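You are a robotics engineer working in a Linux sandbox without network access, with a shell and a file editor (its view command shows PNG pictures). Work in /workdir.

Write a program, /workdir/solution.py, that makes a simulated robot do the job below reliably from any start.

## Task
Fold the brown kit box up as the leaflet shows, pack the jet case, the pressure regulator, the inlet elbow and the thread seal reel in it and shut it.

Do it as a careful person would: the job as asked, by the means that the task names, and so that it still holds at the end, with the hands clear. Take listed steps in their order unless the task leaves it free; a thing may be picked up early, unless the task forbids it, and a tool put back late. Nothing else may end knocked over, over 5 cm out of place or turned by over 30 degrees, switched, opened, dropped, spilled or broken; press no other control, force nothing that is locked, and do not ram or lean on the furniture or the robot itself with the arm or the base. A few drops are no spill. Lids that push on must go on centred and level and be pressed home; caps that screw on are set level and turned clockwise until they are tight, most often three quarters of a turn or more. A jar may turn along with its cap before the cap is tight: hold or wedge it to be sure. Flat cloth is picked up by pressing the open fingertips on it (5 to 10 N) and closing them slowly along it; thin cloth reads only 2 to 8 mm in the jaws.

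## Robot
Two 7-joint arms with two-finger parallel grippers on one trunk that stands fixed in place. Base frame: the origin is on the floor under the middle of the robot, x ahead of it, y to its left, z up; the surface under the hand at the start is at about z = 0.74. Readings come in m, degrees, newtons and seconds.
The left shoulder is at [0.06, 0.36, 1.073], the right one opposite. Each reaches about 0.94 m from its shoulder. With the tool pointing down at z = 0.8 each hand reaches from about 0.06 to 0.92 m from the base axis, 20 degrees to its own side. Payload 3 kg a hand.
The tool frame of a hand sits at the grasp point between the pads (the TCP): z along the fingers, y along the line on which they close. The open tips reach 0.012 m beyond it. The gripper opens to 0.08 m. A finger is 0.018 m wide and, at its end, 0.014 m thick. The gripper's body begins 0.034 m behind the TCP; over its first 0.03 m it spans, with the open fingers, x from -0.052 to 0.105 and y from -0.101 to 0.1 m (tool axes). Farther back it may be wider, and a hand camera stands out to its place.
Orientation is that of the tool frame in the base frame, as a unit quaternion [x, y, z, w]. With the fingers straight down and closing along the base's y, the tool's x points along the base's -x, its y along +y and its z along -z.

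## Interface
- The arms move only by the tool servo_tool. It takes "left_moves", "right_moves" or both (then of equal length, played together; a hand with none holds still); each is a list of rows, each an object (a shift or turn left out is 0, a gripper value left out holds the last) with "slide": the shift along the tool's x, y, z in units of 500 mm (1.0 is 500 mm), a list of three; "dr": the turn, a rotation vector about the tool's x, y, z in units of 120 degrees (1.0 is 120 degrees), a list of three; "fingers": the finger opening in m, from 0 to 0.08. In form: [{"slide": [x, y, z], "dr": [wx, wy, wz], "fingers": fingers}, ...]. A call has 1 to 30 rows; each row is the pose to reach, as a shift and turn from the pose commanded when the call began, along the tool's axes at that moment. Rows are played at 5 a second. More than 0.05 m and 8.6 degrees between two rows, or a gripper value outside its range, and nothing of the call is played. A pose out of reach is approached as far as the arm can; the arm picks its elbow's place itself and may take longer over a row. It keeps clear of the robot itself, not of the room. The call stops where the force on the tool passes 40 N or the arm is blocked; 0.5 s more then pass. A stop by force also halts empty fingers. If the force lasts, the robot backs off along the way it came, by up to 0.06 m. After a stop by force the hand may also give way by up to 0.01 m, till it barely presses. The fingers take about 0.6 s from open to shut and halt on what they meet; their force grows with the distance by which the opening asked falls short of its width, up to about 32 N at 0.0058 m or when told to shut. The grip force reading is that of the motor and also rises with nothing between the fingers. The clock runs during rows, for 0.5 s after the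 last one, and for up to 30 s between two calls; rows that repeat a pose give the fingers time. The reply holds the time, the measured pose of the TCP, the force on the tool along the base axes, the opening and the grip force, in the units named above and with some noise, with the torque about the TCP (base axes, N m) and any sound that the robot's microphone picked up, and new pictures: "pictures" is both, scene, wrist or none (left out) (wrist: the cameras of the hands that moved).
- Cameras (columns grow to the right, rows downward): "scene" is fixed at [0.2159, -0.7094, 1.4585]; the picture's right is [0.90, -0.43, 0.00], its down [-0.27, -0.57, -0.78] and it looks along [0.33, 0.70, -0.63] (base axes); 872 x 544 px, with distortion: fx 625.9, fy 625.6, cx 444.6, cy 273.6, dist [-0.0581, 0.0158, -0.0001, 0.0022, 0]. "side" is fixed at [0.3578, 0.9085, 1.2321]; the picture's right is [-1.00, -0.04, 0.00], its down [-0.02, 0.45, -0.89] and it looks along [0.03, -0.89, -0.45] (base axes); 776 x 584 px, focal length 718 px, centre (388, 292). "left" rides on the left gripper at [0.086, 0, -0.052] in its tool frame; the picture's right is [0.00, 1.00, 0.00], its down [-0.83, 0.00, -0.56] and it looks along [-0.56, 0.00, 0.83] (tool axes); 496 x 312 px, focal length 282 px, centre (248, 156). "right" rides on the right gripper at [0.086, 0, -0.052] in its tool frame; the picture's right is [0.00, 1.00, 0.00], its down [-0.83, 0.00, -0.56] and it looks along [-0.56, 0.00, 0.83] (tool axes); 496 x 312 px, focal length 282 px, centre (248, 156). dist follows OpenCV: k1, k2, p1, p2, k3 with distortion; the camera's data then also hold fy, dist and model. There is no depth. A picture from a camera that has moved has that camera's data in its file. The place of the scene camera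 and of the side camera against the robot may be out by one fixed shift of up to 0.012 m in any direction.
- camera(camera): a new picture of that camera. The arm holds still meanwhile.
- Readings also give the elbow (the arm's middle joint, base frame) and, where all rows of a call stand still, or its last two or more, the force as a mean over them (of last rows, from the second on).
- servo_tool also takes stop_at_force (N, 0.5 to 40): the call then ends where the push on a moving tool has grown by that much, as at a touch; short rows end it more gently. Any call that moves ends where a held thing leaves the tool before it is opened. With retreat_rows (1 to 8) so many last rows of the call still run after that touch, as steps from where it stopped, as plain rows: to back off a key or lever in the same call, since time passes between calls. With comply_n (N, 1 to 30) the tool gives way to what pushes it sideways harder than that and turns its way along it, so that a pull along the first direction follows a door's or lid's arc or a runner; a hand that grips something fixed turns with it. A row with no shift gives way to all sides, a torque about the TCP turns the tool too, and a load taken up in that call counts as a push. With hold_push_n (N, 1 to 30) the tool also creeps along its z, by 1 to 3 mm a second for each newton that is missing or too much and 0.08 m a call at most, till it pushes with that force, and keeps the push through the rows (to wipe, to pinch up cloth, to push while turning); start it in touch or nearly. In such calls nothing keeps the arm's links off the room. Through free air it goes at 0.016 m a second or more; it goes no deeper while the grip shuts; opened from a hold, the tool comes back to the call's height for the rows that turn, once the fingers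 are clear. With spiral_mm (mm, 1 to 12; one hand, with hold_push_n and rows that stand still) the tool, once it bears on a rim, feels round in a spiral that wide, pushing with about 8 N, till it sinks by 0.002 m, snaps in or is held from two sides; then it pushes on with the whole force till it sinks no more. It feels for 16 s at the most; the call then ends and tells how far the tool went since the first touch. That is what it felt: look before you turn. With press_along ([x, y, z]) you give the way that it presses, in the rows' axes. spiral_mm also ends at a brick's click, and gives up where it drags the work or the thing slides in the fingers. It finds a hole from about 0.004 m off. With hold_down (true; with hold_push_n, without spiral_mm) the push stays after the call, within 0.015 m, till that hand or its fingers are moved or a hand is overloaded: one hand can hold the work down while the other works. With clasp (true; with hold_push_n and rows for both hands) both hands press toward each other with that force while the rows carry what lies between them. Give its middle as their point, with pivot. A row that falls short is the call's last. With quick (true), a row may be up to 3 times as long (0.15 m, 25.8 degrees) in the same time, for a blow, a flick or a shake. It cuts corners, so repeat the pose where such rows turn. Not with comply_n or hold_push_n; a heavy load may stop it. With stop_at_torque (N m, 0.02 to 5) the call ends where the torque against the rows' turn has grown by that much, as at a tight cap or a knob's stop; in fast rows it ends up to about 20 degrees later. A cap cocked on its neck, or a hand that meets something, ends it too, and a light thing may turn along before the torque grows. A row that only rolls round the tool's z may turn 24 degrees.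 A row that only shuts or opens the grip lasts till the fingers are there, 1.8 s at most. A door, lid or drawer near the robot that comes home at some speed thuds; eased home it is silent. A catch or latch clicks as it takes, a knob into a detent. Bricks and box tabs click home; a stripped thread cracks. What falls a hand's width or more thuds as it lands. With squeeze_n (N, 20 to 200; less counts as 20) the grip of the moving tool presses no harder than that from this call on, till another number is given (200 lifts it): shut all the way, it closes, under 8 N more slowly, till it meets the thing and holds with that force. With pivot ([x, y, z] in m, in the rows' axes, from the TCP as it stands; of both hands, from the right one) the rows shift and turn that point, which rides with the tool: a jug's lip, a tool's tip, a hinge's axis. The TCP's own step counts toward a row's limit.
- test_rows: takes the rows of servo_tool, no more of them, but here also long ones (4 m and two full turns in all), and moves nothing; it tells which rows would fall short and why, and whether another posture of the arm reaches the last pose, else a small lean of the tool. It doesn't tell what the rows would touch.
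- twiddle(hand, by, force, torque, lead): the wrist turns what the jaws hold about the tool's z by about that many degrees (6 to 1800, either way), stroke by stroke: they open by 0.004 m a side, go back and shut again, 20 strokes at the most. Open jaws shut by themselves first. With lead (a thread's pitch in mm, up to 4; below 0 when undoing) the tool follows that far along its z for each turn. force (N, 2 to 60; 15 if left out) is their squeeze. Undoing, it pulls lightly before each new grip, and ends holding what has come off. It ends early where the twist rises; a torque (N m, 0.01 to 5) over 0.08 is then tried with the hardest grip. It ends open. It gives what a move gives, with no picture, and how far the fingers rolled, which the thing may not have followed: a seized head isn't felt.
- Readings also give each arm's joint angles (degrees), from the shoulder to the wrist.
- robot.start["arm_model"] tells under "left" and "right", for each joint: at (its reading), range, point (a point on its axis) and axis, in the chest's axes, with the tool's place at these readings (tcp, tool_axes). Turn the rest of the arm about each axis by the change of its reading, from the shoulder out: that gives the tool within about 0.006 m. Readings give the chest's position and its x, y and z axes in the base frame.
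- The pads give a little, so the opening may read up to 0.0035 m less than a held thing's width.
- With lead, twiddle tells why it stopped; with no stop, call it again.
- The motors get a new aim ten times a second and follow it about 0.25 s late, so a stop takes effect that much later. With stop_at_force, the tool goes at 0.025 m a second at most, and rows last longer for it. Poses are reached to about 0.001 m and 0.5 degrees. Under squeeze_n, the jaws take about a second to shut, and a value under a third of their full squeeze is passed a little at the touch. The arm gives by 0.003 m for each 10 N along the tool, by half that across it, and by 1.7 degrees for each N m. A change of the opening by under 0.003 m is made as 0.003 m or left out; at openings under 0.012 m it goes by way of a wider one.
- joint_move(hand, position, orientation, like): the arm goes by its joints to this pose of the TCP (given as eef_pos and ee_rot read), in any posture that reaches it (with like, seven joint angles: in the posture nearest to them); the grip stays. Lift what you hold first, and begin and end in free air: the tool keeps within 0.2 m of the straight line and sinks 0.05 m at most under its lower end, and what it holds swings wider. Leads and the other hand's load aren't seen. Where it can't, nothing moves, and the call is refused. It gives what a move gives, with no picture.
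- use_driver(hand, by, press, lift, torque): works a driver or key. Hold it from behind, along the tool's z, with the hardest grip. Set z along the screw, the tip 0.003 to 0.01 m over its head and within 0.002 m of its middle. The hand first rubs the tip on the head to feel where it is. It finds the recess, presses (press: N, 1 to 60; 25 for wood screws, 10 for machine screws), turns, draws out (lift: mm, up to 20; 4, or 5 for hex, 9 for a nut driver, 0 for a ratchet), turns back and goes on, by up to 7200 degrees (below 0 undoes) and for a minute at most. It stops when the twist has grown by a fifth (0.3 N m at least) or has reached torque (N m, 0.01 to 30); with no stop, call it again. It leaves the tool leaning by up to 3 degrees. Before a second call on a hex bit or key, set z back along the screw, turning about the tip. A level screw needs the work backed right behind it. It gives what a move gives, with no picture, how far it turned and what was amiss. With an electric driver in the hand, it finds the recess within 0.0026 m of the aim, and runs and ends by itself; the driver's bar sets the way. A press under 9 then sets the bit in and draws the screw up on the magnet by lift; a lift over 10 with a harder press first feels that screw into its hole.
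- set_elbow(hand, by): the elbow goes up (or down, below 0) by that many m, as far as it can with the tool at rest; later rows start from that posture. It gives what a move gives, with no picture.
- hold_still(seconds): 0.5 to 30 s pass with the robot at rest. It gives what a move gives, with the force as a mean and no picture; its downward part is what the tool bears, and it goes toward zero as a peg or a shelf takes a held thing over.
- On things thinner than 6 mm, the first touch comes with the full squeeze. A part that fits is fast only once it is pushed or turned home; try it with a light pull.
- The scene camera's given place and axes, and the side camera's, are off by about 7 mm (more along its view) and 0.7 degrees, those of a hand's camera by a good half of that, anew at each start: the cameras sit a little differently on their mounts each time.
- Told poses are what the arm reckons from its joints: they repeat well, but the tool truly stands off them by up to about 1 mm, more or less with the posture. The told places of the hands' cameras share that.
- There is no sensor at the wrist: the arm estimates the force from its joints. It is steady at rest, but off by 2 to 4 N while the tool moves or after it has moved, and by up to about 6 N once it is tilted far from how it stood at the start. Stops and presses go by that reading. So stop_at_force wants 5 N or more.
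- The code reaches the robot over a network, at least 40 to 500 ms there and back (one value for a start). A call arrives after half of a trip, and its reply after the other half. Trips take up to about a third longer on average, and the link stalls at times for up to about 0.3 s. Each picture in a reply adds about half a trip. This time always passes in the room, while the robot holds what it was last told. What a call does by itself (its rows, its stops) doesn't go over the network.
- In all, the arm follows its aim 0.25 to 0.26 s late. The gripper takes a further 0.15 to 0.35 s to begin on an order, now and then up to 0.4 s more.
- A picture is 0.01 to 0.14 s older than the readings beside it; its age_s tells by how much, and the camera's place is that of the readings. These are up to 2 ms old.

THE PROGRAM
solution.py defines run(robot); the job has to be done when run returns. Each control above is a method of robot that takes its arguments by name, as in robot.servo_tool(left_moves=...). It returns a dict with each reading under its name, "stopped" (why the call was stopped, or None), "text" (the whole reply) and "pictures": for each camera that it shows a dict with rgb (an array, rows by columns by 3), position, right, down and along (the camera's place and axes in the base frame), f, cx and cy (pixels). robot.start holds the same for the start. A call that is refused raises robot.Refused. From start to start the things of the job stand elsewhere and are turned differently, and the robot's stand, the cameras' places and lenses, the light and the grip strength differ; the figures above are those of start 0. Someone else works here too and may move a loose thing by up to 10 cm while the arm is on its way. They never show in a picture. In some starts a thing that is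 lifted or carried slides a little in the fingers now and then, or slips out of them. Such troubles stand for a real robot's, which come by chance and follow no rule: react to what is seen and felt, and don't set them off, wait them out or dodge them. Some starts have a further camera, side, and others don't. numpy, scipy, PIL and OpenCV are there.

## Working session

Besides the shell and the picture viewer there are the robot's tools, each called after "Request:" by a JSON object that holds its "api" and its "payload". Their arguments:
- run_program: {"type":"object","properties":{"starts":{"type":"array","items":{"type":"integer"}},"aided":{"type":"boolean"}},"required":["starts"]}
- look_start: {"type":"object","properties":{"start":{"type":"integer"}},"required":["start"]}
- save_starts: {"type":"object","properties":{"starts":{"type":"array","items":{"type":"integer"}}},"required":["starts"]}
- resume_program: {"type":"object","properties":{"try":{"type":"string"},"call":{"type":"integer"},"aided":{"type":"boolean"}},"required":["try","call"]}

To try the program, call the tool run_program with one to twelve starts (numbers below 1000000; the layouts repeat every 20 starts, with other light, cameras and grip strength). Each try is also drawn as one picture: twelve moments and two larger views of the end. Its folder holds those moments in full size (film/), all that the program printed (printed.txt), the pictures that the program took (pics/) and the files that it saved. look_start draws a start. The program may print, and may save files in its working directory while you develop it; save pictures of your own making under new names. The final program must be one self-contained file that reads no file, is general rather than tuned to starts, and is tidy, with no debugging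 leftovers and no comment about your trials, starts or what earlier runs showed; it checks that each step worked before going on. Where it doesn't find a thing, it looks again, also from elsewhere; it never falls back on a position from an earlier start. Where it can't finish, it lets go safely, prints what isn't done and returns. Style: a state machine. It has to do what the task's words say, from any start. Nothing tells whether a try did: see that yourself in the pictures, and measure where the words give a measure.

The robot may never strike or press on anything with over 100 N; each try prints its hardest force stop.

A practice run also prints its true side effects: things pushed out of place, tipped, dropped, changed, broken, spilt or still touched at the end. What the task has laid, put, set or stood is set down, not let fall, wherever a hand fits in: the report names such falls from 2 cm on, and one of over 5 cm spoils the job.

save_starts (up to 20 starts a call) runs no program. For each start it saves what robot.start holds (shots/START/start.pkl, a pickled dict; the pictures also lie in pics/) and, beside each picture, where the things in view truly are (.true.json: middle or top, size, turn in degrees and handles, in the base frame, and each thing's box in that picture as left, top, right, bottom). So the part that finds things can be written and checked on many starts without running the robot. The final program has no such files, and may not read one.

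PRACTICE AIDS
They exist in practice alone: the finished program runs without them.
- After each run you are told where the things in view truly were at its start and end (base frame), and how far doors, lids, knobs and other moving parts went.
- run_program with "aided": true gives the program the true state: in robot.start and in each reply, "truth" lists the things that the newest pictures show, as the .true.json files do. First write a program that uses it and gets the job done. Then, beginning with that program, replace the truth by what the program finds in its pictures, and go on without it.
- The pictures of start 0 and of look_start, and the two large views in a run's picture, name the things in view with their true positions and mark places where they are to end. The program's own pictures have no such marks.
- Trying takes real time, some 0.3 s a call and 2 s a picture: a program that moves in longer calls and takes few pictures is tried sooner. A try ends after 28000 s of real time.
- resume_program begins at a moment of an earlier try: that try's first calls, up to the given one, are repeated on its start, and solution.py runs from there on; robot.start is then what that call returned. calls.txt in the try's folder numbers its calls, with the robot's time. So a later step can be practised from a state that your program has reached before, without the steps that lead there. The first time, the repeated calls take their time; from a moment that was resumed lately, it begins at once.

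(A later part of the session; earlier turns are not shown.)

Request:
{"api": "run_program", "payload": {"starts": [8,10,11,13,14,15,16,17], "aided": true}}

```text
start 8: the program ran to its end; ended at 1051 s after 496 calls; force stops 1, the hardest at 40 N; side effects: none; picture: runs/070_start8/film.png
truly, at the start (base frame, m): brown kit box middle [0.614, -0.14, 0.741], turned 8.0 degrees; jet case middle [0.697, -0.546, 0.75], turned -36.0 degrees; brown kit box inside top [0.614, -0.138, 0.742], turned 8.0 degrees; pressure regulator middle [0.489, -0.471, 0.751], turned 28.0 degrees; inlet elbow middle [0.569, 0.208, 0.75], turned -142.0 degrees; thread seal reel middle [0.818, 0.146, 0.749], turned 125.0 degrees; brown kit box left front ear middle [0.509, -0.261, 0.741], turned to -0.0 degrees (shut 90.0, open 0.0); brown kit box lid middle [0.585, 0.061, 0.741], turned to 0.0 degrees (shut 90.0, open 0.0); brown kit box inner wall middle [0.637, -0.297, 0.741], turned to -0.0 degrees (shut 90.0, open 0.0); brown kit box back wall middle [0.599, -0.037, 0.741], turned to -0.0 degrees (shut 90.0, open 0.0); brown kit box wall top middle [0.633, -0.27, 0.741], turned to -0.0 degrees (shut 90.0, open 0.0); brown kit box front wall middle [0.629, -0.242, 0.741], turned to -0.0 degrees (shut 90.0, open 0.0); brown kit box left lid wing middle [0.474, 0.048, 0.741], turned to 0.0 degrees (shut 90.0, open 0.0); brown kit box lid flap middle [0.571, 0.154, 0.741], turned to 0.0 degrees (shut 90.0, open 0.0); brown kit box right lid wing middle [0.695, 0.08, 0.741], turned to 0.0 degrees (shut 90.0, open 0.0); brown kit box left back ear middle [0.479, -0.055, 0.741], turned to 0.0 degrees (shut 90.0, open 0.0)
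truly, at the end (base frame, m): brown kit box middle [0.545, -0.058, 0.741], turned 6.0 degrees; jet case middle [0.501, -0.083, 0.752], turned 6.0 degrees; brown kit box inside top [0.545, -0.057, 0.742], turned 6.0 degrees; pressure regulator middle [0.59, -0.074, 0.753], turned 6.0 degrees; inlet elbow middle [0.5, -0.026, 0.753], turned -171.0 degrees; thread seal reel middle [0.583, -0.023, 0.751], turned 66.0 degrees; brown kit box wall top middle [0.553, -0.133, 0.792], turned to 95.2 degrees (shut 90.0, open 0.0); brown kit box left front ear middle [0.486, -0.14, 0.766], turned to 89.6 degrees (shut 90.0, open 0.0); brown kit box front wall middle [0.553, -0.136, 0.767], turned to 89.5 degrees (shut 90.0, open 0.0); brown kit box lid flap middle [0.552, -0.126, 0.772], turned to 87.7 degrees (shut 90.0, open 0.0); brown kit box inner wall middle [0.552, -0.13, 0.766], turned to 84.0 degrees (shut 90.0, open 0.0); brown kit box right front ear middle [0.619, -0.126, 0.767], turned to 89.6 degrees (shut 90.0, open 0.0); brown kit box left lid wing middle [0.456, -0.065, 0.773], turned to 99.8 degrees (shut 90.0, open 0.0); brown kit box left side middle [0.449, -0.068, 0.767], turned to 89.8 degrees (shut 90.0, open 0.0); brown kit box lid middle [0.544, -0.052, 0.792], turned to 92.0 degrees (shut 90.0, open 0.0)
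truly, parts that move: brown kit box left front ear turns from 90 (shut) to 0 (open) degrees: -0 at the start, -70.3 to 152.3 on the way, 89.6 at the end; brown kit box lid turns from 90 (shut) to 0 (open) degrees: 0 at the start, -4 to 92 on the way, 92 at the end; brown kit box inner wall turns from 90 (shut) to 0 (open) degrees: -0 at the start, -0 to 107.5 on the way, 84 at the end; brown kit box back wall turns from 90 (shut) to 0 (open) degrees: -0 at the start, -2 to 90.5 on the way, 87.6 at the end; brown kit box wall top turns from 90 (shut) to 0 (open) degrees: -0 at the start, -0 to 99.2 on the way, 95.2 at the end; brown kit box front wall turns from 90 (shut) to 0 (open) degrees: -0 at the start, -0.2 to 90.5 on the way, 89.5 at the end; brown kit box left lid wing turns from 90 (shut) to 0 (open) degrees: 0 at the start, 0 to 172 on the way, 99.8 at the end; brown kit box lid flap turns from 90 (shut) to 0 (open) degrees: 0 at the start, -0.2 to 107.3 on the way, 87.7 at the end
raising the lid: stopped in row 1 (right hand): the force on the tool passed its limit at 40 N (the readings are from after the stop); the commanded pose is now the measured one
The box is folded, packed and shut.

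start 10: the program ran to its end; ended at 1071 s after 480 calls; force stops 0; side effects: none; picture: runs/070_start10/film.png
truly, at the start (base frame, m): brown kit box middle [0.592, -0.036, 0.741], turned 31.0 degrees; jet case middle [0.696, -0.349, 0.75], turned 170.0 degrees; brown kit box inside top [0.592, -0.034, 0.742], turned 31.0 degrees; pressure regulator middle [0.547, -0.353, 0.751], turned -10.0 degrees; inlet elbow middle [0.49, 0.46, 0.75], turned 79.0 degrees; thread seal reel middle [0.587, 0.353, 0.749], turned -93.0 degrees; brown kit box left front ear middle [0.543, -0.188, 0.741], turned to -0.0 degrees (shut 90.0, open 0.0); brown kit box lid flap middle [0.437, 0.218, 0.741], turned to 0.0 degrees (shut 90.0, open 0.0); brown kit box lid middle [0.487, 0.137, 0.741], turned to 0.0 degrees (shut 90.0, open 0.0); brown kit box right lid wing middle [0.58, 0.198, 0.741], turned to 0.0 degrees (shut 90.0, open 0.0); brown kit box left side middle [0.489, -0.099, 0.741], turned to 0.0 degrees (shut 90.0, open 0.0); brown kit box back wall middle [0.538, 0.053, 0.741], turned to -0.0 degrees (shut 90.0, open 0.0); brown kit box front wall middle [0.646, -0.124, 0.741], turned to -0.0 degrees (shut 90.0, open 0.0); brown kit box wall top middle [0.661, -0.148, 0.741], turned to -0.0 degrees (shut 90.0, open 0.0); brown kit box right back ear middle [0.642, 0.115, 0.741], turned to 0.0 degrees (shut 90.0, open 0.0); brown kit box left lid wing middle [0.39, 0.082, 0.741], turned to 0.0 degrees (shut 90.0, open 0.0)
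truly, at the end (base frame, m): brown kit box middle [0.542, -0.055, 0.741], turned 1.0 degrees; jet case middle [0.497, -0.078, 0.752], turned -179.0 degrees; brown kit box inside top [0.542, -0.054, 0.742], turned 1.0 degrees; pressure regulator middle [0.586, -0.074, 0.753], turned 1.0 degrees; inlet elbow middle [0.501, -0.018, 0.753], turned 0.0 degrees; thread seal reel middle [0.577, -0.016, 0.751], turned -123.0 degrees; brown kit box wall top middle [0.543, -0.131, 0.792], turned to 95.0 degrees (shut 90.0, open 0.0); brown kit box left front ear middle [0.476, -0.132, 0.766], turned to 89.6 degrees (shut 90.0, open 0.0); brown kit box front wall middle [0.544, -0.134, 0.767], turned to 89.5 degrees (shut 90.0, open 0.0); brown kit box lid flap middle [0.543, -0.124, 0.771], turned to 87.5 degrees (shut 90.0, open 0.0); brown kit box inner wall middle [0.543, -0.128, 0.766], turned to 84.1 degrees (shut 90.0, open 0.0); brown kit box right front ear middle [0.611, -0.129, 0.766], turned to 89.6 degrees (shut 90.0, open 0.0)
truly, parts that move: brown kit box left front ear turns from 90 (shut) to 0 (open) degrees: -0 at the start, -73.7 to 152.4 on the way, 89.6 at the end; brown kit box lid flap turns from 90 (shut) to 0 (open) degrees: 0 at the start, -0.2 to 103.9 on the way, 87.5 at the end; brown kit box lid turns from 90 (shut) to 0 (open) degrees: 0 at the start, -4.4 to 92.2 on the way, 92.2 at the end; brown kit box right lid wing turns from 90 (shut) to 0 (open) degrees: 0 at the start, 0 to 171.9 on the way, 99.2 at the end; brown kit box left side turns from 90 (shut) to 0 (open) degrees: 0 at the start, 0 to 163.1 on the way, 89.8 at the end; brown kit box back wall turns from 90 (shut) to 0 (open) degrees: -0 at the start, -1.8 to 90.5 on the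 way, 87.6 at the end; brown kit box front wall turns from 90 (shut) to 0 (open) degrees: -0 at the start, -0.2 to 90.5 on the way, 89.5 at the end; brown kit box wall top turns from 90 (shut) to 0 (open) degrees: -0 at the start, -0 to 99.5 on the way, 95 at the end
The box is folded, packed and shut.

start 11: the program ran to its end; ended at 1017 s after 575 calls; force stops 0; side effects: none; picture: runs/070_start11/film.png
truly, at the start (base frame, m): brown kit box middle [0.464, -0.205, 0.741], turned 12.0 degrees; jet case middle [0.557, -0.441, 0.75], turned -37.0 degrees; brown kit box inside top [0.464, -0.204, 0.742], turned 12.0 degrees; pressure regulator middle [0.636, -0.524, 0.751], turned -25.0 degrees; inlet elbow middle [0.367, 0.133, 0.75], turned 15.0 degrees; thread seal reel middle [0.689, -0.032, 0.749], turned -25.0 degrees; brown kit box right back ear middle [0.561, -0.079, 0.741], turned to 0.0 degrees (shut 90.0, open 0.0); brown kit box right lid wing middle [0.53, 0.019, 0.741], turned to 0.0 degrees (shut 90.0, open 0.0); brown kit box right side middle [0.583, -0.18, 0.741], turned to 0.0 degrees (shut 90.0, open 0.0); brown kit box back wall middle [0.443, -0.104, 0.741], turned to -0.0 degrees (shut 90.0, open 0.0); brown kit box left front ear middle [0.368, -0.333, 0.741], turned to -0.0 degrees (shut 90.0, open 0.0); brown kit box lid middle [0.422, -0.007, 0.741], turned to 0.0 degrees (shut 90.0, open 0.0); brown kit box wall top middle [0.492, -0.334, 0.741], turned to -0.0 degrees (shut 90.0, open 0.0); brown kit box front wall middle [0.486, -0.307, 0.741], turned to -0.0 degrees (shut 90.0, open 0.0); brown kit box inner wall middle [0.498, -0.361, 0.741], turned to -0.0 degrees (shut 90.0, open 0.0); brown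 kit box left side middle [0.345, -0.231, 0.741], turned to 0.0 degrees (shut 90.0, open 0.0)
truly, at the end (base frame, m): brown kit box middle [0.534, -0.062, 0.741], turned 1.0 degrees; jet case middle [0.489, -0.083, 0.752], turned 1.0 degrees; brown kit box inside top [0.534, -0.061, 0.742], turned 1.0 degrees; pressure regulator middle [0.578, -0.081, 0.753], turned 1.0 degrees; inlet elbow middle [0.493, -0.024, 0.753], turned 0.0 degrees; thread seal reel middle [0.751, -0.39, 0.749], turned -25.0 degrees; brown kit box wall top middle [0.534, -0.138, 0.792], turned to 95.2 degrees (shut 90.0, open 0.0); brown kit box lid flap middle [0.53, 0.223, 0.782], turned to 55.4 degrees (shut 90.0, open 0.0); brown kit box left lid wing middle [0.442, 0.14, 0.775], turned to 98.7 degrees (shut 90.0, open 0.0); brown kit box front wall middle [0.534, -0.14, 0.767], turned to 89.5 degrees (shut 90.0, open 0.0); brown kit box inner wall middle [0.534, -0.134, 0.766], turned to 84.0 degrees (shut 90.0, open 0.0); brown kit box left front ear middle [0.467, -0.138, 0.766], turned to 89.6 degrees (shut 90.0, open 0.0); brown kit box right lid wing middle [0.621, 0.142, 0.775], turned to 98.4 degrees (shut 90.0, open 0.0); brown kit box right front ear middle [0.601, -0.137, 0.766], turned to 89.6 degrees (shut 90.0, open 0.0); brown kit box lid middle [0.531, 0.14, 0.755], turned to -0.9 degrees (shut 90.0, open 0.0); brown kit box left side middle [0.437, -0.063, 0.767], turned to 89.8 degrees (shut 90.0, open 0.0)
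truly, parts that move: brown kit box right back ear turns from 90 (shut) to 0 (open) degrees: 0 at the start, -53.7 to 156.4 on the way, 90.4 at the end; brown kit box right lid wing turns from 90 (shut) to 0 (open) degrees: 0 at the start, 0 to 171.4 on the way, 98.4 at the end; brown kit box right side turns from 90 (shut) to 0 (open) degrees: 0 at the start, 0 to 158 on the way, 89.9 at the end; brown kit box back wall turns from 90 (shut) to 0 (open) degrees: -0 at the start, -2.5 to 7 on the way, 7 at the end; brown kit box left front ear turns from 90 (shut) to 0 (open) degrees: -0 at the start, -60.4 to 152 on the way, 89.6 at the end; brown kit box lid turns from 90 (shut) to 0 (open) degrees: 0 at the start, -4 to 10.6 on the way, -0.9 at the end; brown kit box wall top turns from 90 (shut) to 0 (open) degrees: -0 at the start, -0 to 99.1 on the way, 95.2 at the end; brown kit box front wall turns from 90 (shut) to 0 (open) degrees: -0 at the start, -0.2 to 90.5 on the way, 89.5 at the end
making room: stopped in row 8 (left hand): the held thing left the tool; the commanded pose is now the measured one
packing: the thread seal reel cannot be found
packing: the thread seal reel cannot be found
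packing: the thread seal reel cannot be found
packing: the thread seal reel cannot be found
stopped by harness ['clear', 'pack', 'pack', 'pack', 'pack', 'pack']

start 13: the program ran to its end; ended at 531 s after 305 calls; force stops 2, the hardest at 40 N; side effects: none; picture: runs/070_start13/film.png
truly, at the start (base frame, m): brown kit box middle [0.565, -0.047, 0.741], turned 10.0 degrees; jet case middle [0.357, -0.238, 0.75], turned 70.0 degrees; brown kit box inside top [0.565, -0.045, 0.742], turned 10.0 degrees; pressure regulator middle [0.691, -0.398, 0.751], turned 170.0 degrees; inlet elbow middle [0.355, 0.31, 0.75], turned 160.0 degrees; thread seal reel middle [0.546, 0.339, 0.749], turned 58.0 degrees; brown kit box left front ear middle [0.463, -0.171, 0.741], turned to -0.0 degrees (shut 90.0, open 0.0); brown kit box right lid wing middle [0.639, 0.175, 0.741], turned to 0.0 degrees (shut 90.0, open 0.0); brown kit box lid flap middle [0.513, 0.246, 0.741], turned to 0.0 degrees (shut 90.0, open 0.0); brown kit box wall top middle [0.588, -0.176, 0.741], turned to -0.0 degrees (shut 90.0, open 0.0); brown kit box front wall middle [0.583, -0.149, 0.741], turned to -0.0 degrees (shut 90.0, open 0.0); brown kit box inner wall middle [0.593, -0.204, 0.741], turned to -0.0 degrees (shut 90.0, open 0.0); brown kit box left side middle [0.445, -0.068, 0.741], turned to 0.0 degrees (shut 90.0, open 0.0); brown kit box lid middle [0.53, 0.153, 0.741], turned to 0.0 degrees (shut 90.0, open 0.0); brown kit box right back ear middle [0.666, 0.076, 0.741], turned to 0.0 degrees (shut 90.0, open 0.0); brown kit box back wall middle [0.547, 0.055, 0.741], turned to -0.0 degrees (shut 90.0, open 0.0)
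truly, at the end (base frame, m): brown kit box middle [0.53, -0.074, 0.741], turned 1.0 degrees; jet case middle [0.426, -0.402, 0.75], turned 0.0 degrees; brown kit box inside top [0.53, -0.072, 0.742], turned 1.0 degrees; pressure regulator middle [0.691, -0.398, 0.751], turned 170.0 degrees; inlet elbow middle [0.428, 0.382, 0.75], turned 178.0 degrees; thread seal reel middle [0.548, 0.382, 0.749], turned 87.0 degrees; brown kit box wall top middle [0.531, -0.185, 0.783], turned to 33.7 degrees (shut 90.0, open 0.0); brown kit box inner wall middle [0.531, -0.162, 0.796], turned to 71.8 degrees (shut 90.0, open 0.0); brown kit box lid flap middle [0.526, 0.224, 0.741], turned to 0.2 degrees (shut 90.0, open 0.0); brown kit box front wall middle [0.531, -0.168, 0.761], turned to 49.6 degrees (shut 90.0, open 0.0); brown kit box left front ear middle [0.463, -0.151, 0.767], turned to 86.9 degrees (shut 90.0, open 0.0); brown kit box right front ear middle [0.597, -0.149, 0.766], turned to 87.9 degrees (shut 90.0, open 0.0); brown kit box lid middle [0.528, 0.129, 0.741], turned to -0.0 degrees (shut 90.0, open 0.0); brown kit box left lid wing middle [0.416, 0.131, 0.741], turned to 0.3 degrees (shut 90.0, open 0.0); brown kit box left side middle [0.433, -0.075, 0.767], turned to 89.3 degrees (shut 90.0, open 0.0); brown kit box right lid wing middle [0.639, 0.134, 0.741], turned to 0.2 degrees (shut 90.0, open 0.0)
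truly, parts that move: brown kit box left front ear turns from 90 (shut) to 0 (open) degrees: -0 at the start, -54.2 to 152.2 on the way, 86.9 at the end; brown kit box right lid wing turns from 90 (shut) to 0 (open) degrees: 0 at the start, 0 to 0.2 on the way, 0.2 at the end; brown kit box lid flap turns from 90 (shut) to 0 (open) degrees: 0 at the start, 0 to 0.2 on the way, 0.2 at the end; brown kit box wall top turns from 90 (shut) to 0 (open) degrees: -0 at the start, -0 to 99.5 on the way, 33.7 at the end; brown kit box front wall turns from 90 (shut) to 0 (open) degrees: -0 at the start, -0.2 to 90.5 on the way, 49.6 at the end; brown kit box inner wall turns from 90 (shut) to 0 (open) degrees: -0 at the start, -0 to 128.8 on the way, 71.8 at the end; brown kit box left side turns from 90 (shut) to 0 (open) degrees: 0 at the start, 0 to 158.5 on the way, 89.3 at the end; brown kit box lid turns from 90 (shut) to 0 (open) degrees: 0 at the start, -0.1 to 1.5 on the way, -0 at the end
locking the front wall: stopped in row 1 (left hand): the force on the tool passed its limit at 40 N (the readings are from after the stop); the commanded pose is now the measured one
The tabs have not clicked home.
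locking the front wall: stopped in row 1 (left hand): the force on the tool passed its limit at 40 N (the readings are from after the stop); the commanded pose is now the measured one
The tabs have not clicked home.
Not done: locking the front wall, the back wall, the wings, the flap, packing, raising the lid, shutting the lid, checking the lid

start 14: the program ran to its end; ended at 917 s after 464 calls; force stops 0; side effects: none; picture: runs/070_start14/film.png
truly, at the start (base frame, m): brown kit box middle [0.578, -0.192, 0.741], turned 19.0 degrees; jet case middle [0.452, -0.441, 0.75], turned 110.0 degrees; brown kit box inside top [0.577, -0.19, 0.742], turned 19.0 degrees; pressure regulator middle [0.715, -0.462, 0.751], turned 143.0 degrees; inlet elbow middle [0.508, 0.286, 0.75], turned 84.0 degrees; thread seal reel middle [0.57, 0.185, 0.749], turned 36.0 degrees; brown kit box right lid wing middle [0.616, 0.039, 0.741], turned to 0.0 degrees (shut 90.0, open 0.0); brown kit box left front ear middle [0.497, -0.33, 0.741], turned to -0.0 degrees (shut 90.0, open 0.0); brown kit box lid flap middle [0.48, 0.089, 0.741], turned to 0.0 degrees (shut 90.0, open 0.0); brown kit box lid middle [0.511, 0.0, 0.741], turned to 0.0 degrees (shut 90.0, open 0.0); brown kit box left side middle [0.463, -0.232, 0.741], turned to 0.0 degrees (shut 90.0, open 0.0); brown kit box right back ear middle [0.659, -0.055, 0.741], turned to 0.0 degrees (shut 90.0, open 0.0); brown kit box wall top middle [0.621, -0.316, 0.741], turned to -0.0 degrees (shut 90.0, open 0.0); brown kit box inner wall middle [0.63, -0.342, 0.741], turned to -0.0 degrees (shut 90.0, open 0.0); brown kit box front wall middle [0.612, -0.29, 0.741], turned to -0.0 degrees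 (shut 90.0, open 0.0); leaflet middle [0.875, 0.003, 0.873], turned -81.0 degrees
truly, at the end (base frame, m): brown kit box middle [0.536, -0.063, 0.741], turned -1.0 degrees; jet case middle [0.489, -0.083, 0.752], turned -1.0 degrees; brown kit box inside top [0.536, -0.061, 0.742], turned -1.0 degrees; pressure regulator middle [0.579, -0.083, 0.753], turned 179.0 degrees; inlet elbow middle [0.497, -0.023, 0.753], turned -2.0 degrees; thread seal reel middle [0.572, -0.025, 0.751], turned 6.0 degrees; brown kit box wall top middle [0.535, -0.138, 0.792], turned to 94.8 degrees (shut 90.0, open 0.0); brown kit box left front ear middle [0.468, -0.138, 0.767], turned to 89.6 degrees (shut 90.0, open 0.0); brown kit box front wall middle [0.535, -0.141, 0.767], turned to 89.5 degrees (shut 90.0, open 0.0); brown kit box lid flap middle [0.536, -0.131, 0.772], turned to 87.9 degrees (shut 90.0, open 0.0); brown kit box inner wall middle [0.535, -0.135, 0.766], turned to 84.3 degrees (shut 90.0, open 0.0); brown kit box right front ear middle [0.603, -0.139, 0.767], turned to 89.6 degrees (shut 90.0, open 0.0); brown kit box lid middle [0.536, -0.056, 0.793], turned to 91.7 degrees (shut 90.0, open 0.0)
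truly, parts that move: brown kit box right lid wing turns from 90 (shut) to 0 (open) degrees: 0 at the start, 0 to 172 on the way, 98.6 at the end; brown kit box left front ear turns from 90 (shut) to 0 (open) degrees: -0 at the start, -54.2 to 152.8 on the way, 89.6 at the end; brown kit box lid flap turns from 90 (shut) to 0 (open) degrees: 0 at the start, -0.2 to 109.8 on the way, 87.9 at the end; brown kit box lid turns from 90 (shut) to 0 (open) degrees: 0 at the start, -4.4 to 91.7 on the way, 91.7 at the end; brown kit box left side turns from 90 (shut) to 0 (open) degrees: 0 at the start, 0 to 158.2 on the way, 89.7 at the end; brown kit box right back ear turns from 90 (shut) to 0 (open) degrees: 0 at the start, -52.6 to 155 on the way, 89.5 at the end; brown kit box wall top turns from 90 (shut) to 0 (open) degrees: -0 at the start, -0 to 99 on the way, 94.8 at the end; brown kit box inner wall turns from 90 (shut) to 0 (open) degrees: -0 at the start, -0 to 108.8 on the way, 84.3 at the end
The box is folded, packed and shut.

start 15: the program ran to its end; ended at 1018 s after 462 calls; force stops 0; side effects: none; picture: runs/070_start15/film.png
truly, at the start (base frame, m): brown kit box middle [0.543, -0.072, 0.741], turned -7.0 degrees; jet case middle [0.657, -0.434, 0.75], turned 100.0 degrees; brown kit box inside top [0.543, -0.07, 0.742], turned -7.0 degrees; pressure regulator middle [0.645, -0.342, 0.751], turned -18.0 degrees; inlet elbow middle [0.392, 0.084, 0.75], turned 145.0 degrees; thread seal reel middle [0.749, 0.295, 0.749], turned -157.0 degrees; brown kit box lid middle [0.567, 0.129, 0.741], turned to 0.0 degrees (shut 90.0, open 0.0); brown kit box lid flap middle [0.578, 0.223, 0.741], turned to 0.0 degrees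 (shut 90.0, open 0.0); brown kit box right lid wing middle [0.678, 0.119, 0.741], turned to 0.0 degrees (shut 90.0, open 0.0); brown kit box left lid wing middle [0.456, 0.146, 0.741], turned to 0.0 degrees (shut 90.0, open 0.0); brown kit box back wall middle [0.555, 0.031, 0.741], turned to -0.0 degrees (shut 90.0, open 0.0); brown kit box right back ear middle [0.675, 0.016, 0.741], turned to 0.0 degrees (shut 90.0, open 0.0); brown kit box left back ear middle [0.434, 0.045, 0.741], turned to 0.0 degrees (shut 90.0, open 0.0); brown kit box inner wall middle [0.524, -0.23, 0.741], turned to -0.0 degrees (shut 90.0, open 0.0); brown kit box wall top middle [0.527, -0.203, 0.741], turned to -0.0 degrees (shut 90.0, open 0.0); brown kit box left front ear middle [0.41, -0.161, 0.741], turned to -0.0 degrees (shut 90.0, open 0.0)
truly, at the end (base frame, m): brown kit box middle [0.523, -0.065, 0.741], turned 1.0 degrees; jet case middle [0.477, -0.086, 0.752], turned 1.0 degrees; brown kit box inside top [0.523, -0.063, 0.742], turned 1.0 degrees; pressure regulator middle [0.565, -0.084, 0.753], turned 1.0 degrees; inlet elbow middle [0.483, -0.028, 0.753], turned 90.0 degrees; thread seal reel middle [0.559, -0.026, 0.751], turned 144.0 degrees; brown kit box wall top middle [0.524, -0.14, 0.792], turned to 94.5 degrees (shut 90.0, open 0.0); brown kit box left front ear middle [0.457, -0.141, 0.767], turned to 89.6 degrees (shut 90.0, open 0.0); brown kit box front wall middle [0.524, -0.143, 0.767], turned to 89.5 degrees (shut 90.0, open 0.0); brown kit box lid flap middle [0.524, -0.133, 0.776], turned to 88.8 degrees (shut 90.0, open 0.0); brown kit box inner wall middle [0.524, -0.137, 0.766], turned to 84.6 degrees (shut 90.0, open 0.0); brown kit box right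 front ear middle [0.591, -0.139, 0.767], turned to 89.6 degrees (shut 90.0, open 0.0); brown kit box lid middle [0.523, -0.058, 0.794], turned to 90.6 degrees (shut 90.0, open 0.0); brown kit box left lid wing middle [0.433, -0.063, 0.775], turned to 98.1 degrees (shut 90.0, open 0.0)
truly, parts that move: brown kit box lid turns from 90 (shut) to 0 (open) degrees: 0 at the start, -4.5 to 90.6 on the way, 90.6 at the end; brown kit box lid flap turns from 90 (shut) to 0 (open) degrees: 0 at the start, -0.2 to 110.8 on the way, 88.8 at the end; brown kit box right lid wing turns from 90 (shut) to 0 (open) degrees: 0 at the start, 0 to 170.9 on the way, 98.7 at the end; brown kit box left lid wing turns from 90 (shut) to 0 (open) degrees: 0 at the start, 0 to 170.7 on the way, 98.1 at the end; brown kit box back wall turns from 90 (shut) to 0 (open) degrees: -0 at the start, -2.2 to 90.5 on the way, 87.5 at the end; brown kit box right back ear turns from 90 (shut) to 0 (open) degrees: 0 at the start, -67.2 to 155.5 on the way, 89.4 at the end; brown kit box left back ear turns from 90 (shut) to 0 (open) degrees: 0 at the start, -57.6 to 156.6 on the way, 89.4 at the end; brown kit box inner wall turns from 90 (shut) to 0 (open) degrees: -0 at the start, -0 to 106.9 on the way, 84.6 at the end
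The box is folded, packed and shut.

start 16: the program ran to its end; ended at 958 s after 516 calls; force stops 2, the hardest at 40 N; side effects: none; picture: runs/070_start16/film.png
truly, at the start (base frame, m): brown kit box middle [0.467, -0.168, 0.741], turned 25.0 degrees; jet case middle [0.713, -0.358, 0.75], turned 146.0 degrees; brown kit box inside top [0.466, -0.167, 0.742], turned 25.0 degrees; pressure regulator middle [0.499, -0.486, 0.751], turned -175.0 degrees; inlet elbow middle [0.413, 0.229, 0.75], turned -116.0 degrees; thread seal reel middle [0.628, 0.341, 0.749], turned -111.0 degrees; brown kit box wall top middle [0.522, -0.288, 0.741], turned to -0.0 degrees (shut 90.0, open 0.0); brown kit box inner wall middle [0.533, -0.313, 0.741], turned to -0.0 degrees (shut 90.0, open 0.0); brown kit box front wall middle [0.51, -0.262, 0.741], turned to -0.0 degrees (shut 90.0, open 0.0); brown kit box left front ear middle [0.4, -0.314, 0.741], turned to -0.0 degrees (shut 90.0, open 0.0); brown kit box right front ear middle [0.621, -0.212, 0.741], turned to -0.0 degrees (shut 90.0, open 0.0); brown kit box left side middle [0.356, -0.219, 0.741], turned to 0.0 degrees (shut 90.0, open 0.0); brown kit box right side middle [0.577, -0.117, 0.741], turned to 0.0 degrees (shut 90.0, open 0.0); brown kit box right lid wing middle [0.483, 0.066, 0.741], turned to 0.0 degrees (shut 90.0, open 0.0); brown kit box back wall middle [0.424, -0.074, 0.741], turned to -0.0 degrees (shut 90.0, open 0.0); brown kit box right back ear middle [0.534, -0.024, 0.741], turned to 0.0 degrees (shut 90.0, open 0.0)
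truly, at the end (base frame, m): brown kit box middle [0.495, -0.051, 0.741], turned 1.0 degrees; jet case middle [0.451, -0.072, 0.752], turned -179.0 degrees; brown kit box inside top [0.495, -0.05, 0.742], turned 1.0 degrees; pressure regulator middle [0.539, -0.071, 0.753], turned -180.0 degrees; inlet elbow middle [0.454, -0.013, 0.753], turned -178.0 degrees; thread seal reel middle [0.532, -0.011, 0.751], turned -140.0 degrees; brown kit box wall top middle [0.497, -0.127, 0.791], turned to 95.4 degrees (shut 90.0, open 0.0); brown kit box front wall middle [0.497, -0.13, 0.767], turned to 89.5 degrees (shut 90.0, open 0.0); brown kit box left front ear middle [0.43, -0.128, 0.766], turned to 89.6 degrees (shut 90.0, open 0.0); brown kit box lid flap middle [0.497, -0.12, 0.771], turned to 87.5 degrees (shut 90.0, open 0.0); brown kit box inner wall middle [0.497, -0.124, 0.766], turned to 83.8 degrees (shut 90.0, open 0.0); brown kit box right front ear middle [0.564, -0.126, 0.766], turned to 89.6 degrees (shut 90.0, open 0.0); brown kit box lid middle [0.495, -0.045, 0.792], turned to 92.2 degrees (shut 90.0, open 0.0)
truly, parts that move: brown kit box wall top turns from 90 (shut) to 0 (open) degrees: -0 at the start, -0 to 99.2 on the way, 95.4 at the end; brown kit box inner wall turns from 90 (shut) to 0 (open) degrees: -0 at the start, -0 to 109 on the way, 83.8 at the end; brown kit box front wall turns from 90 (shut) to 0 (open) degrees: -0 at the start, -0.2 to 90.5 on the way, 89.5 at the end; brown kit box left front ear turns from 90 (shut) to 0 (open) degrees: -0 at the start, -71.7 to 152.6 on the way, 89.6 at the end; brown kit box right front ear turns from 90 (shut) to 0 (open) degrees: -0 at the start, -62.8 to 152.3 on the way, 89.6 at the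 end; brown kit box left side turns from 90 (shut) to 0 (open) degrees: 0 at the start, 0 to 163.2 on the way, 89.9 at the end; brown kit box right side turns from 90 (shut) to 0 (open) degrees: 0 at the start, 0 to 160.9 on the way, 89.9 at the end; brown kit box right lid wing turns from 90 (shut) to 0 (open) degrees: 0 at the start, 0 to 172 on the way, 97.9 at the end
locking the front wall: stopped in row 24 (right hand): the force on the tool passed its limit at 40 N (the readings are from after the stop); the commanded pose is now the measured one
the back wall: stopped in row 1 (right hand): the force on the tool passed its limit at 40 N (the readings are from after the stop); the commanded pose is now the measured one
The box is folded, packed and shut.

start 17: the program ran to its end; ended at 940 s after 453 calls; force stops 0; side effects: none; picture: runs/070_start17/film.png
truly, at the start (base frame, m): brown kit box middle [0.475, -0.196, 0.741], turned -25.0 degrees; jet case middle [0.56, -0.473, 0.75], turned 93.0 degrees; brown kit box inside top [0.476, -0.195, 0.742], turned -25.0 degrees; pressure regulator middle [0.607, -0.561, 0.751], turned -167.0 degrees; inlet elbow middle [0.399, 0.144, 0.75], turned -82.0 degrees; thread seal reel middle [0.547, 0.18, 0.749], turned -111.0 degrees; brown kit box inner wall middle [0.408, -0.341, 0.741], turned to -0.0 degrees (shut 90.0, open 0.0); brown kit box wall top middle [0.42, -0.315, 0.741], turned to -0.0 degrees (shut 90.0, open 0.0); brown kit box lid middle [0.561, -0.013, 0.741], turned to 0.0 degrees (shut 90.0, open 0.0); brown kit box lid flap middle [0.601, 0.073, 0.741], turned to 0.0 degrees (shut 90.0, open 0.0); brown kit box front wall middle [0.432, -0.29, 0.741],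 turned to -0.0 degrees (shut 90.0, open 0.0); brown kit box right lid wing middle [0.663, -0.057, 0.741], turned to 0.0 degrees (shut 90.0, open 0.0); leaflet middle [0.805, -0.133, 0.873], turned -94.0 degrees; brown kit box left front ear middle [0.321, -0.24, 0.741], turned to -0.0 degrees (shut 90.0, open 0.0); brown kit box back wall middle [0.519, -0.102, 0.741], turned to -0.0 degrees (shut 90.0, open 0.0); brown kit box left lid wing middle [0.461, 0.038, 0.741], turned to 0.0 degrees (shut 90.0, open 0.0)
truly, at the end (base frame, m): brown kit box middle [0.479, -0.064, 0.741], turned 3.0 degrees; jet case middle [0.434, -0.086, 0.752], turned 3.0 degrees; brown kit box inside top [0.479, -0.062, 0.742], turned 3.0 degrees; pressure regulator middle [0.524, -0.081, 0.753], turned -178.0 degrees; inlet elbow middle [0.436, -0.029, 0.753], turned -176.0 degrees; thread seal reel middle [0.516, -0.026, 0.751], turned -140.0 degrees; brown kit box wall top middle [0.483, -0.139, 0.792], turned to 95.1 degrees (shut 90.0, open 0.0); brown kit box front wall middle [0.483, -0.142, 0.767], turned to 89.5 degrees (shut 90.0, open 0.0); brown kit box lid flap middle [0.483, -0.132, 0.772], turned to 87.9 degrees (shut 90.0, open 0.0); brown kit box inner wall middle [0.483, -0.136, 0.766], turned to 84.0 degrees (shut 90.0, open 0.0); brown kit box left front ear middle [0.416, -0.143, 0.767], turned to 89.6 degrees (shut 90.0, open 0.0); brown kit box right front ear middle [0.55, -0.136, 0.767], turned to 89.6 degrees (shut 90.0, open 0.0); brown kit box lid middle [0.479, -0.058, 0.793], turned to 91.7 degrees (shut 90.0, open 0.0)
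truly, parts that move: brown kit box inner wall turns from 90 (shut) to 0 (open) degrees: -0 at the start, -0 to 107.8 on the way, 84 at the end; brown kit box wall top turns from 90 (shut) to 0 (open) degrees: -0 at the start, -0 to 99.1 on the way, 95.1 at the end; brown kit box lid turns from 90 (shut) to 0 (open) degrees: 0 at the start, -4.4 to 91.7 on the way, 91.7 at the end; brown kit box lid flap turns from 90 (shut) to 0 (open) degrees: 0 at the start, -0.2 to 108.1 on the way, 87.9 at the end; brown kit box front wall turns from 90 (shut) to 0 (open) degrees: -0 at the start, -0.2 to 90.5 on the way, 89.5 at the end; brown kit box right lid wing turns from 90 (shut) to 0 (open) degrees: 0 at the start, 0 to 172 on the way, 99.2 at the end; brown kit box left front ear turns from 90 (shut) to 0 (open) degrees: -0 at the start, -47.7 to 151.8 on the way, 89.6 at the end; brown kit box back wall turns from 90 (shut) to 0 (open) degrees: -0 at the start, -1.8 to 90.5 on the way, 87.5 at the end
The box is folded, packed and shut.
```

```bash
cd /workdir; ls; wc -l p*_*.py
```

```text
build.py
cl.sh
dev.py
e1.py
e2.py
e3.py
e4.py
e5.py
e6.py
e7.py
e8.py
ed.py
f1.py
f10.py
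f11.py
f12.py
f13.py
f14.py
f2.py
f3.py
f4.py
f5.py
f6.py
f7.py
f8.py
f9.py
fv.py
ik.py
kin.py
lay.py
lg.sh
lib0.py
lib1.py
mock.py
mont.py
p1_base.py
p2_model.py
p3_vision.py
p4_site.py
p5_arms.py
p6_job.py
pics
runs
sh.sh
shots
sm.py
solution.py
start0
t1.py
t2.py
t3.py
t4.py
t5.py
t6.py
t7.py
t8.py
t9.py
tmp
util.py
x1.py
x2.py
x3.py
   59 p1_base.py
  108 p2_model.py
  195 p3_vision.py
  193 p4_site.py
  161 p5_arms.py
  770 p6_job.py
 1486 total
```

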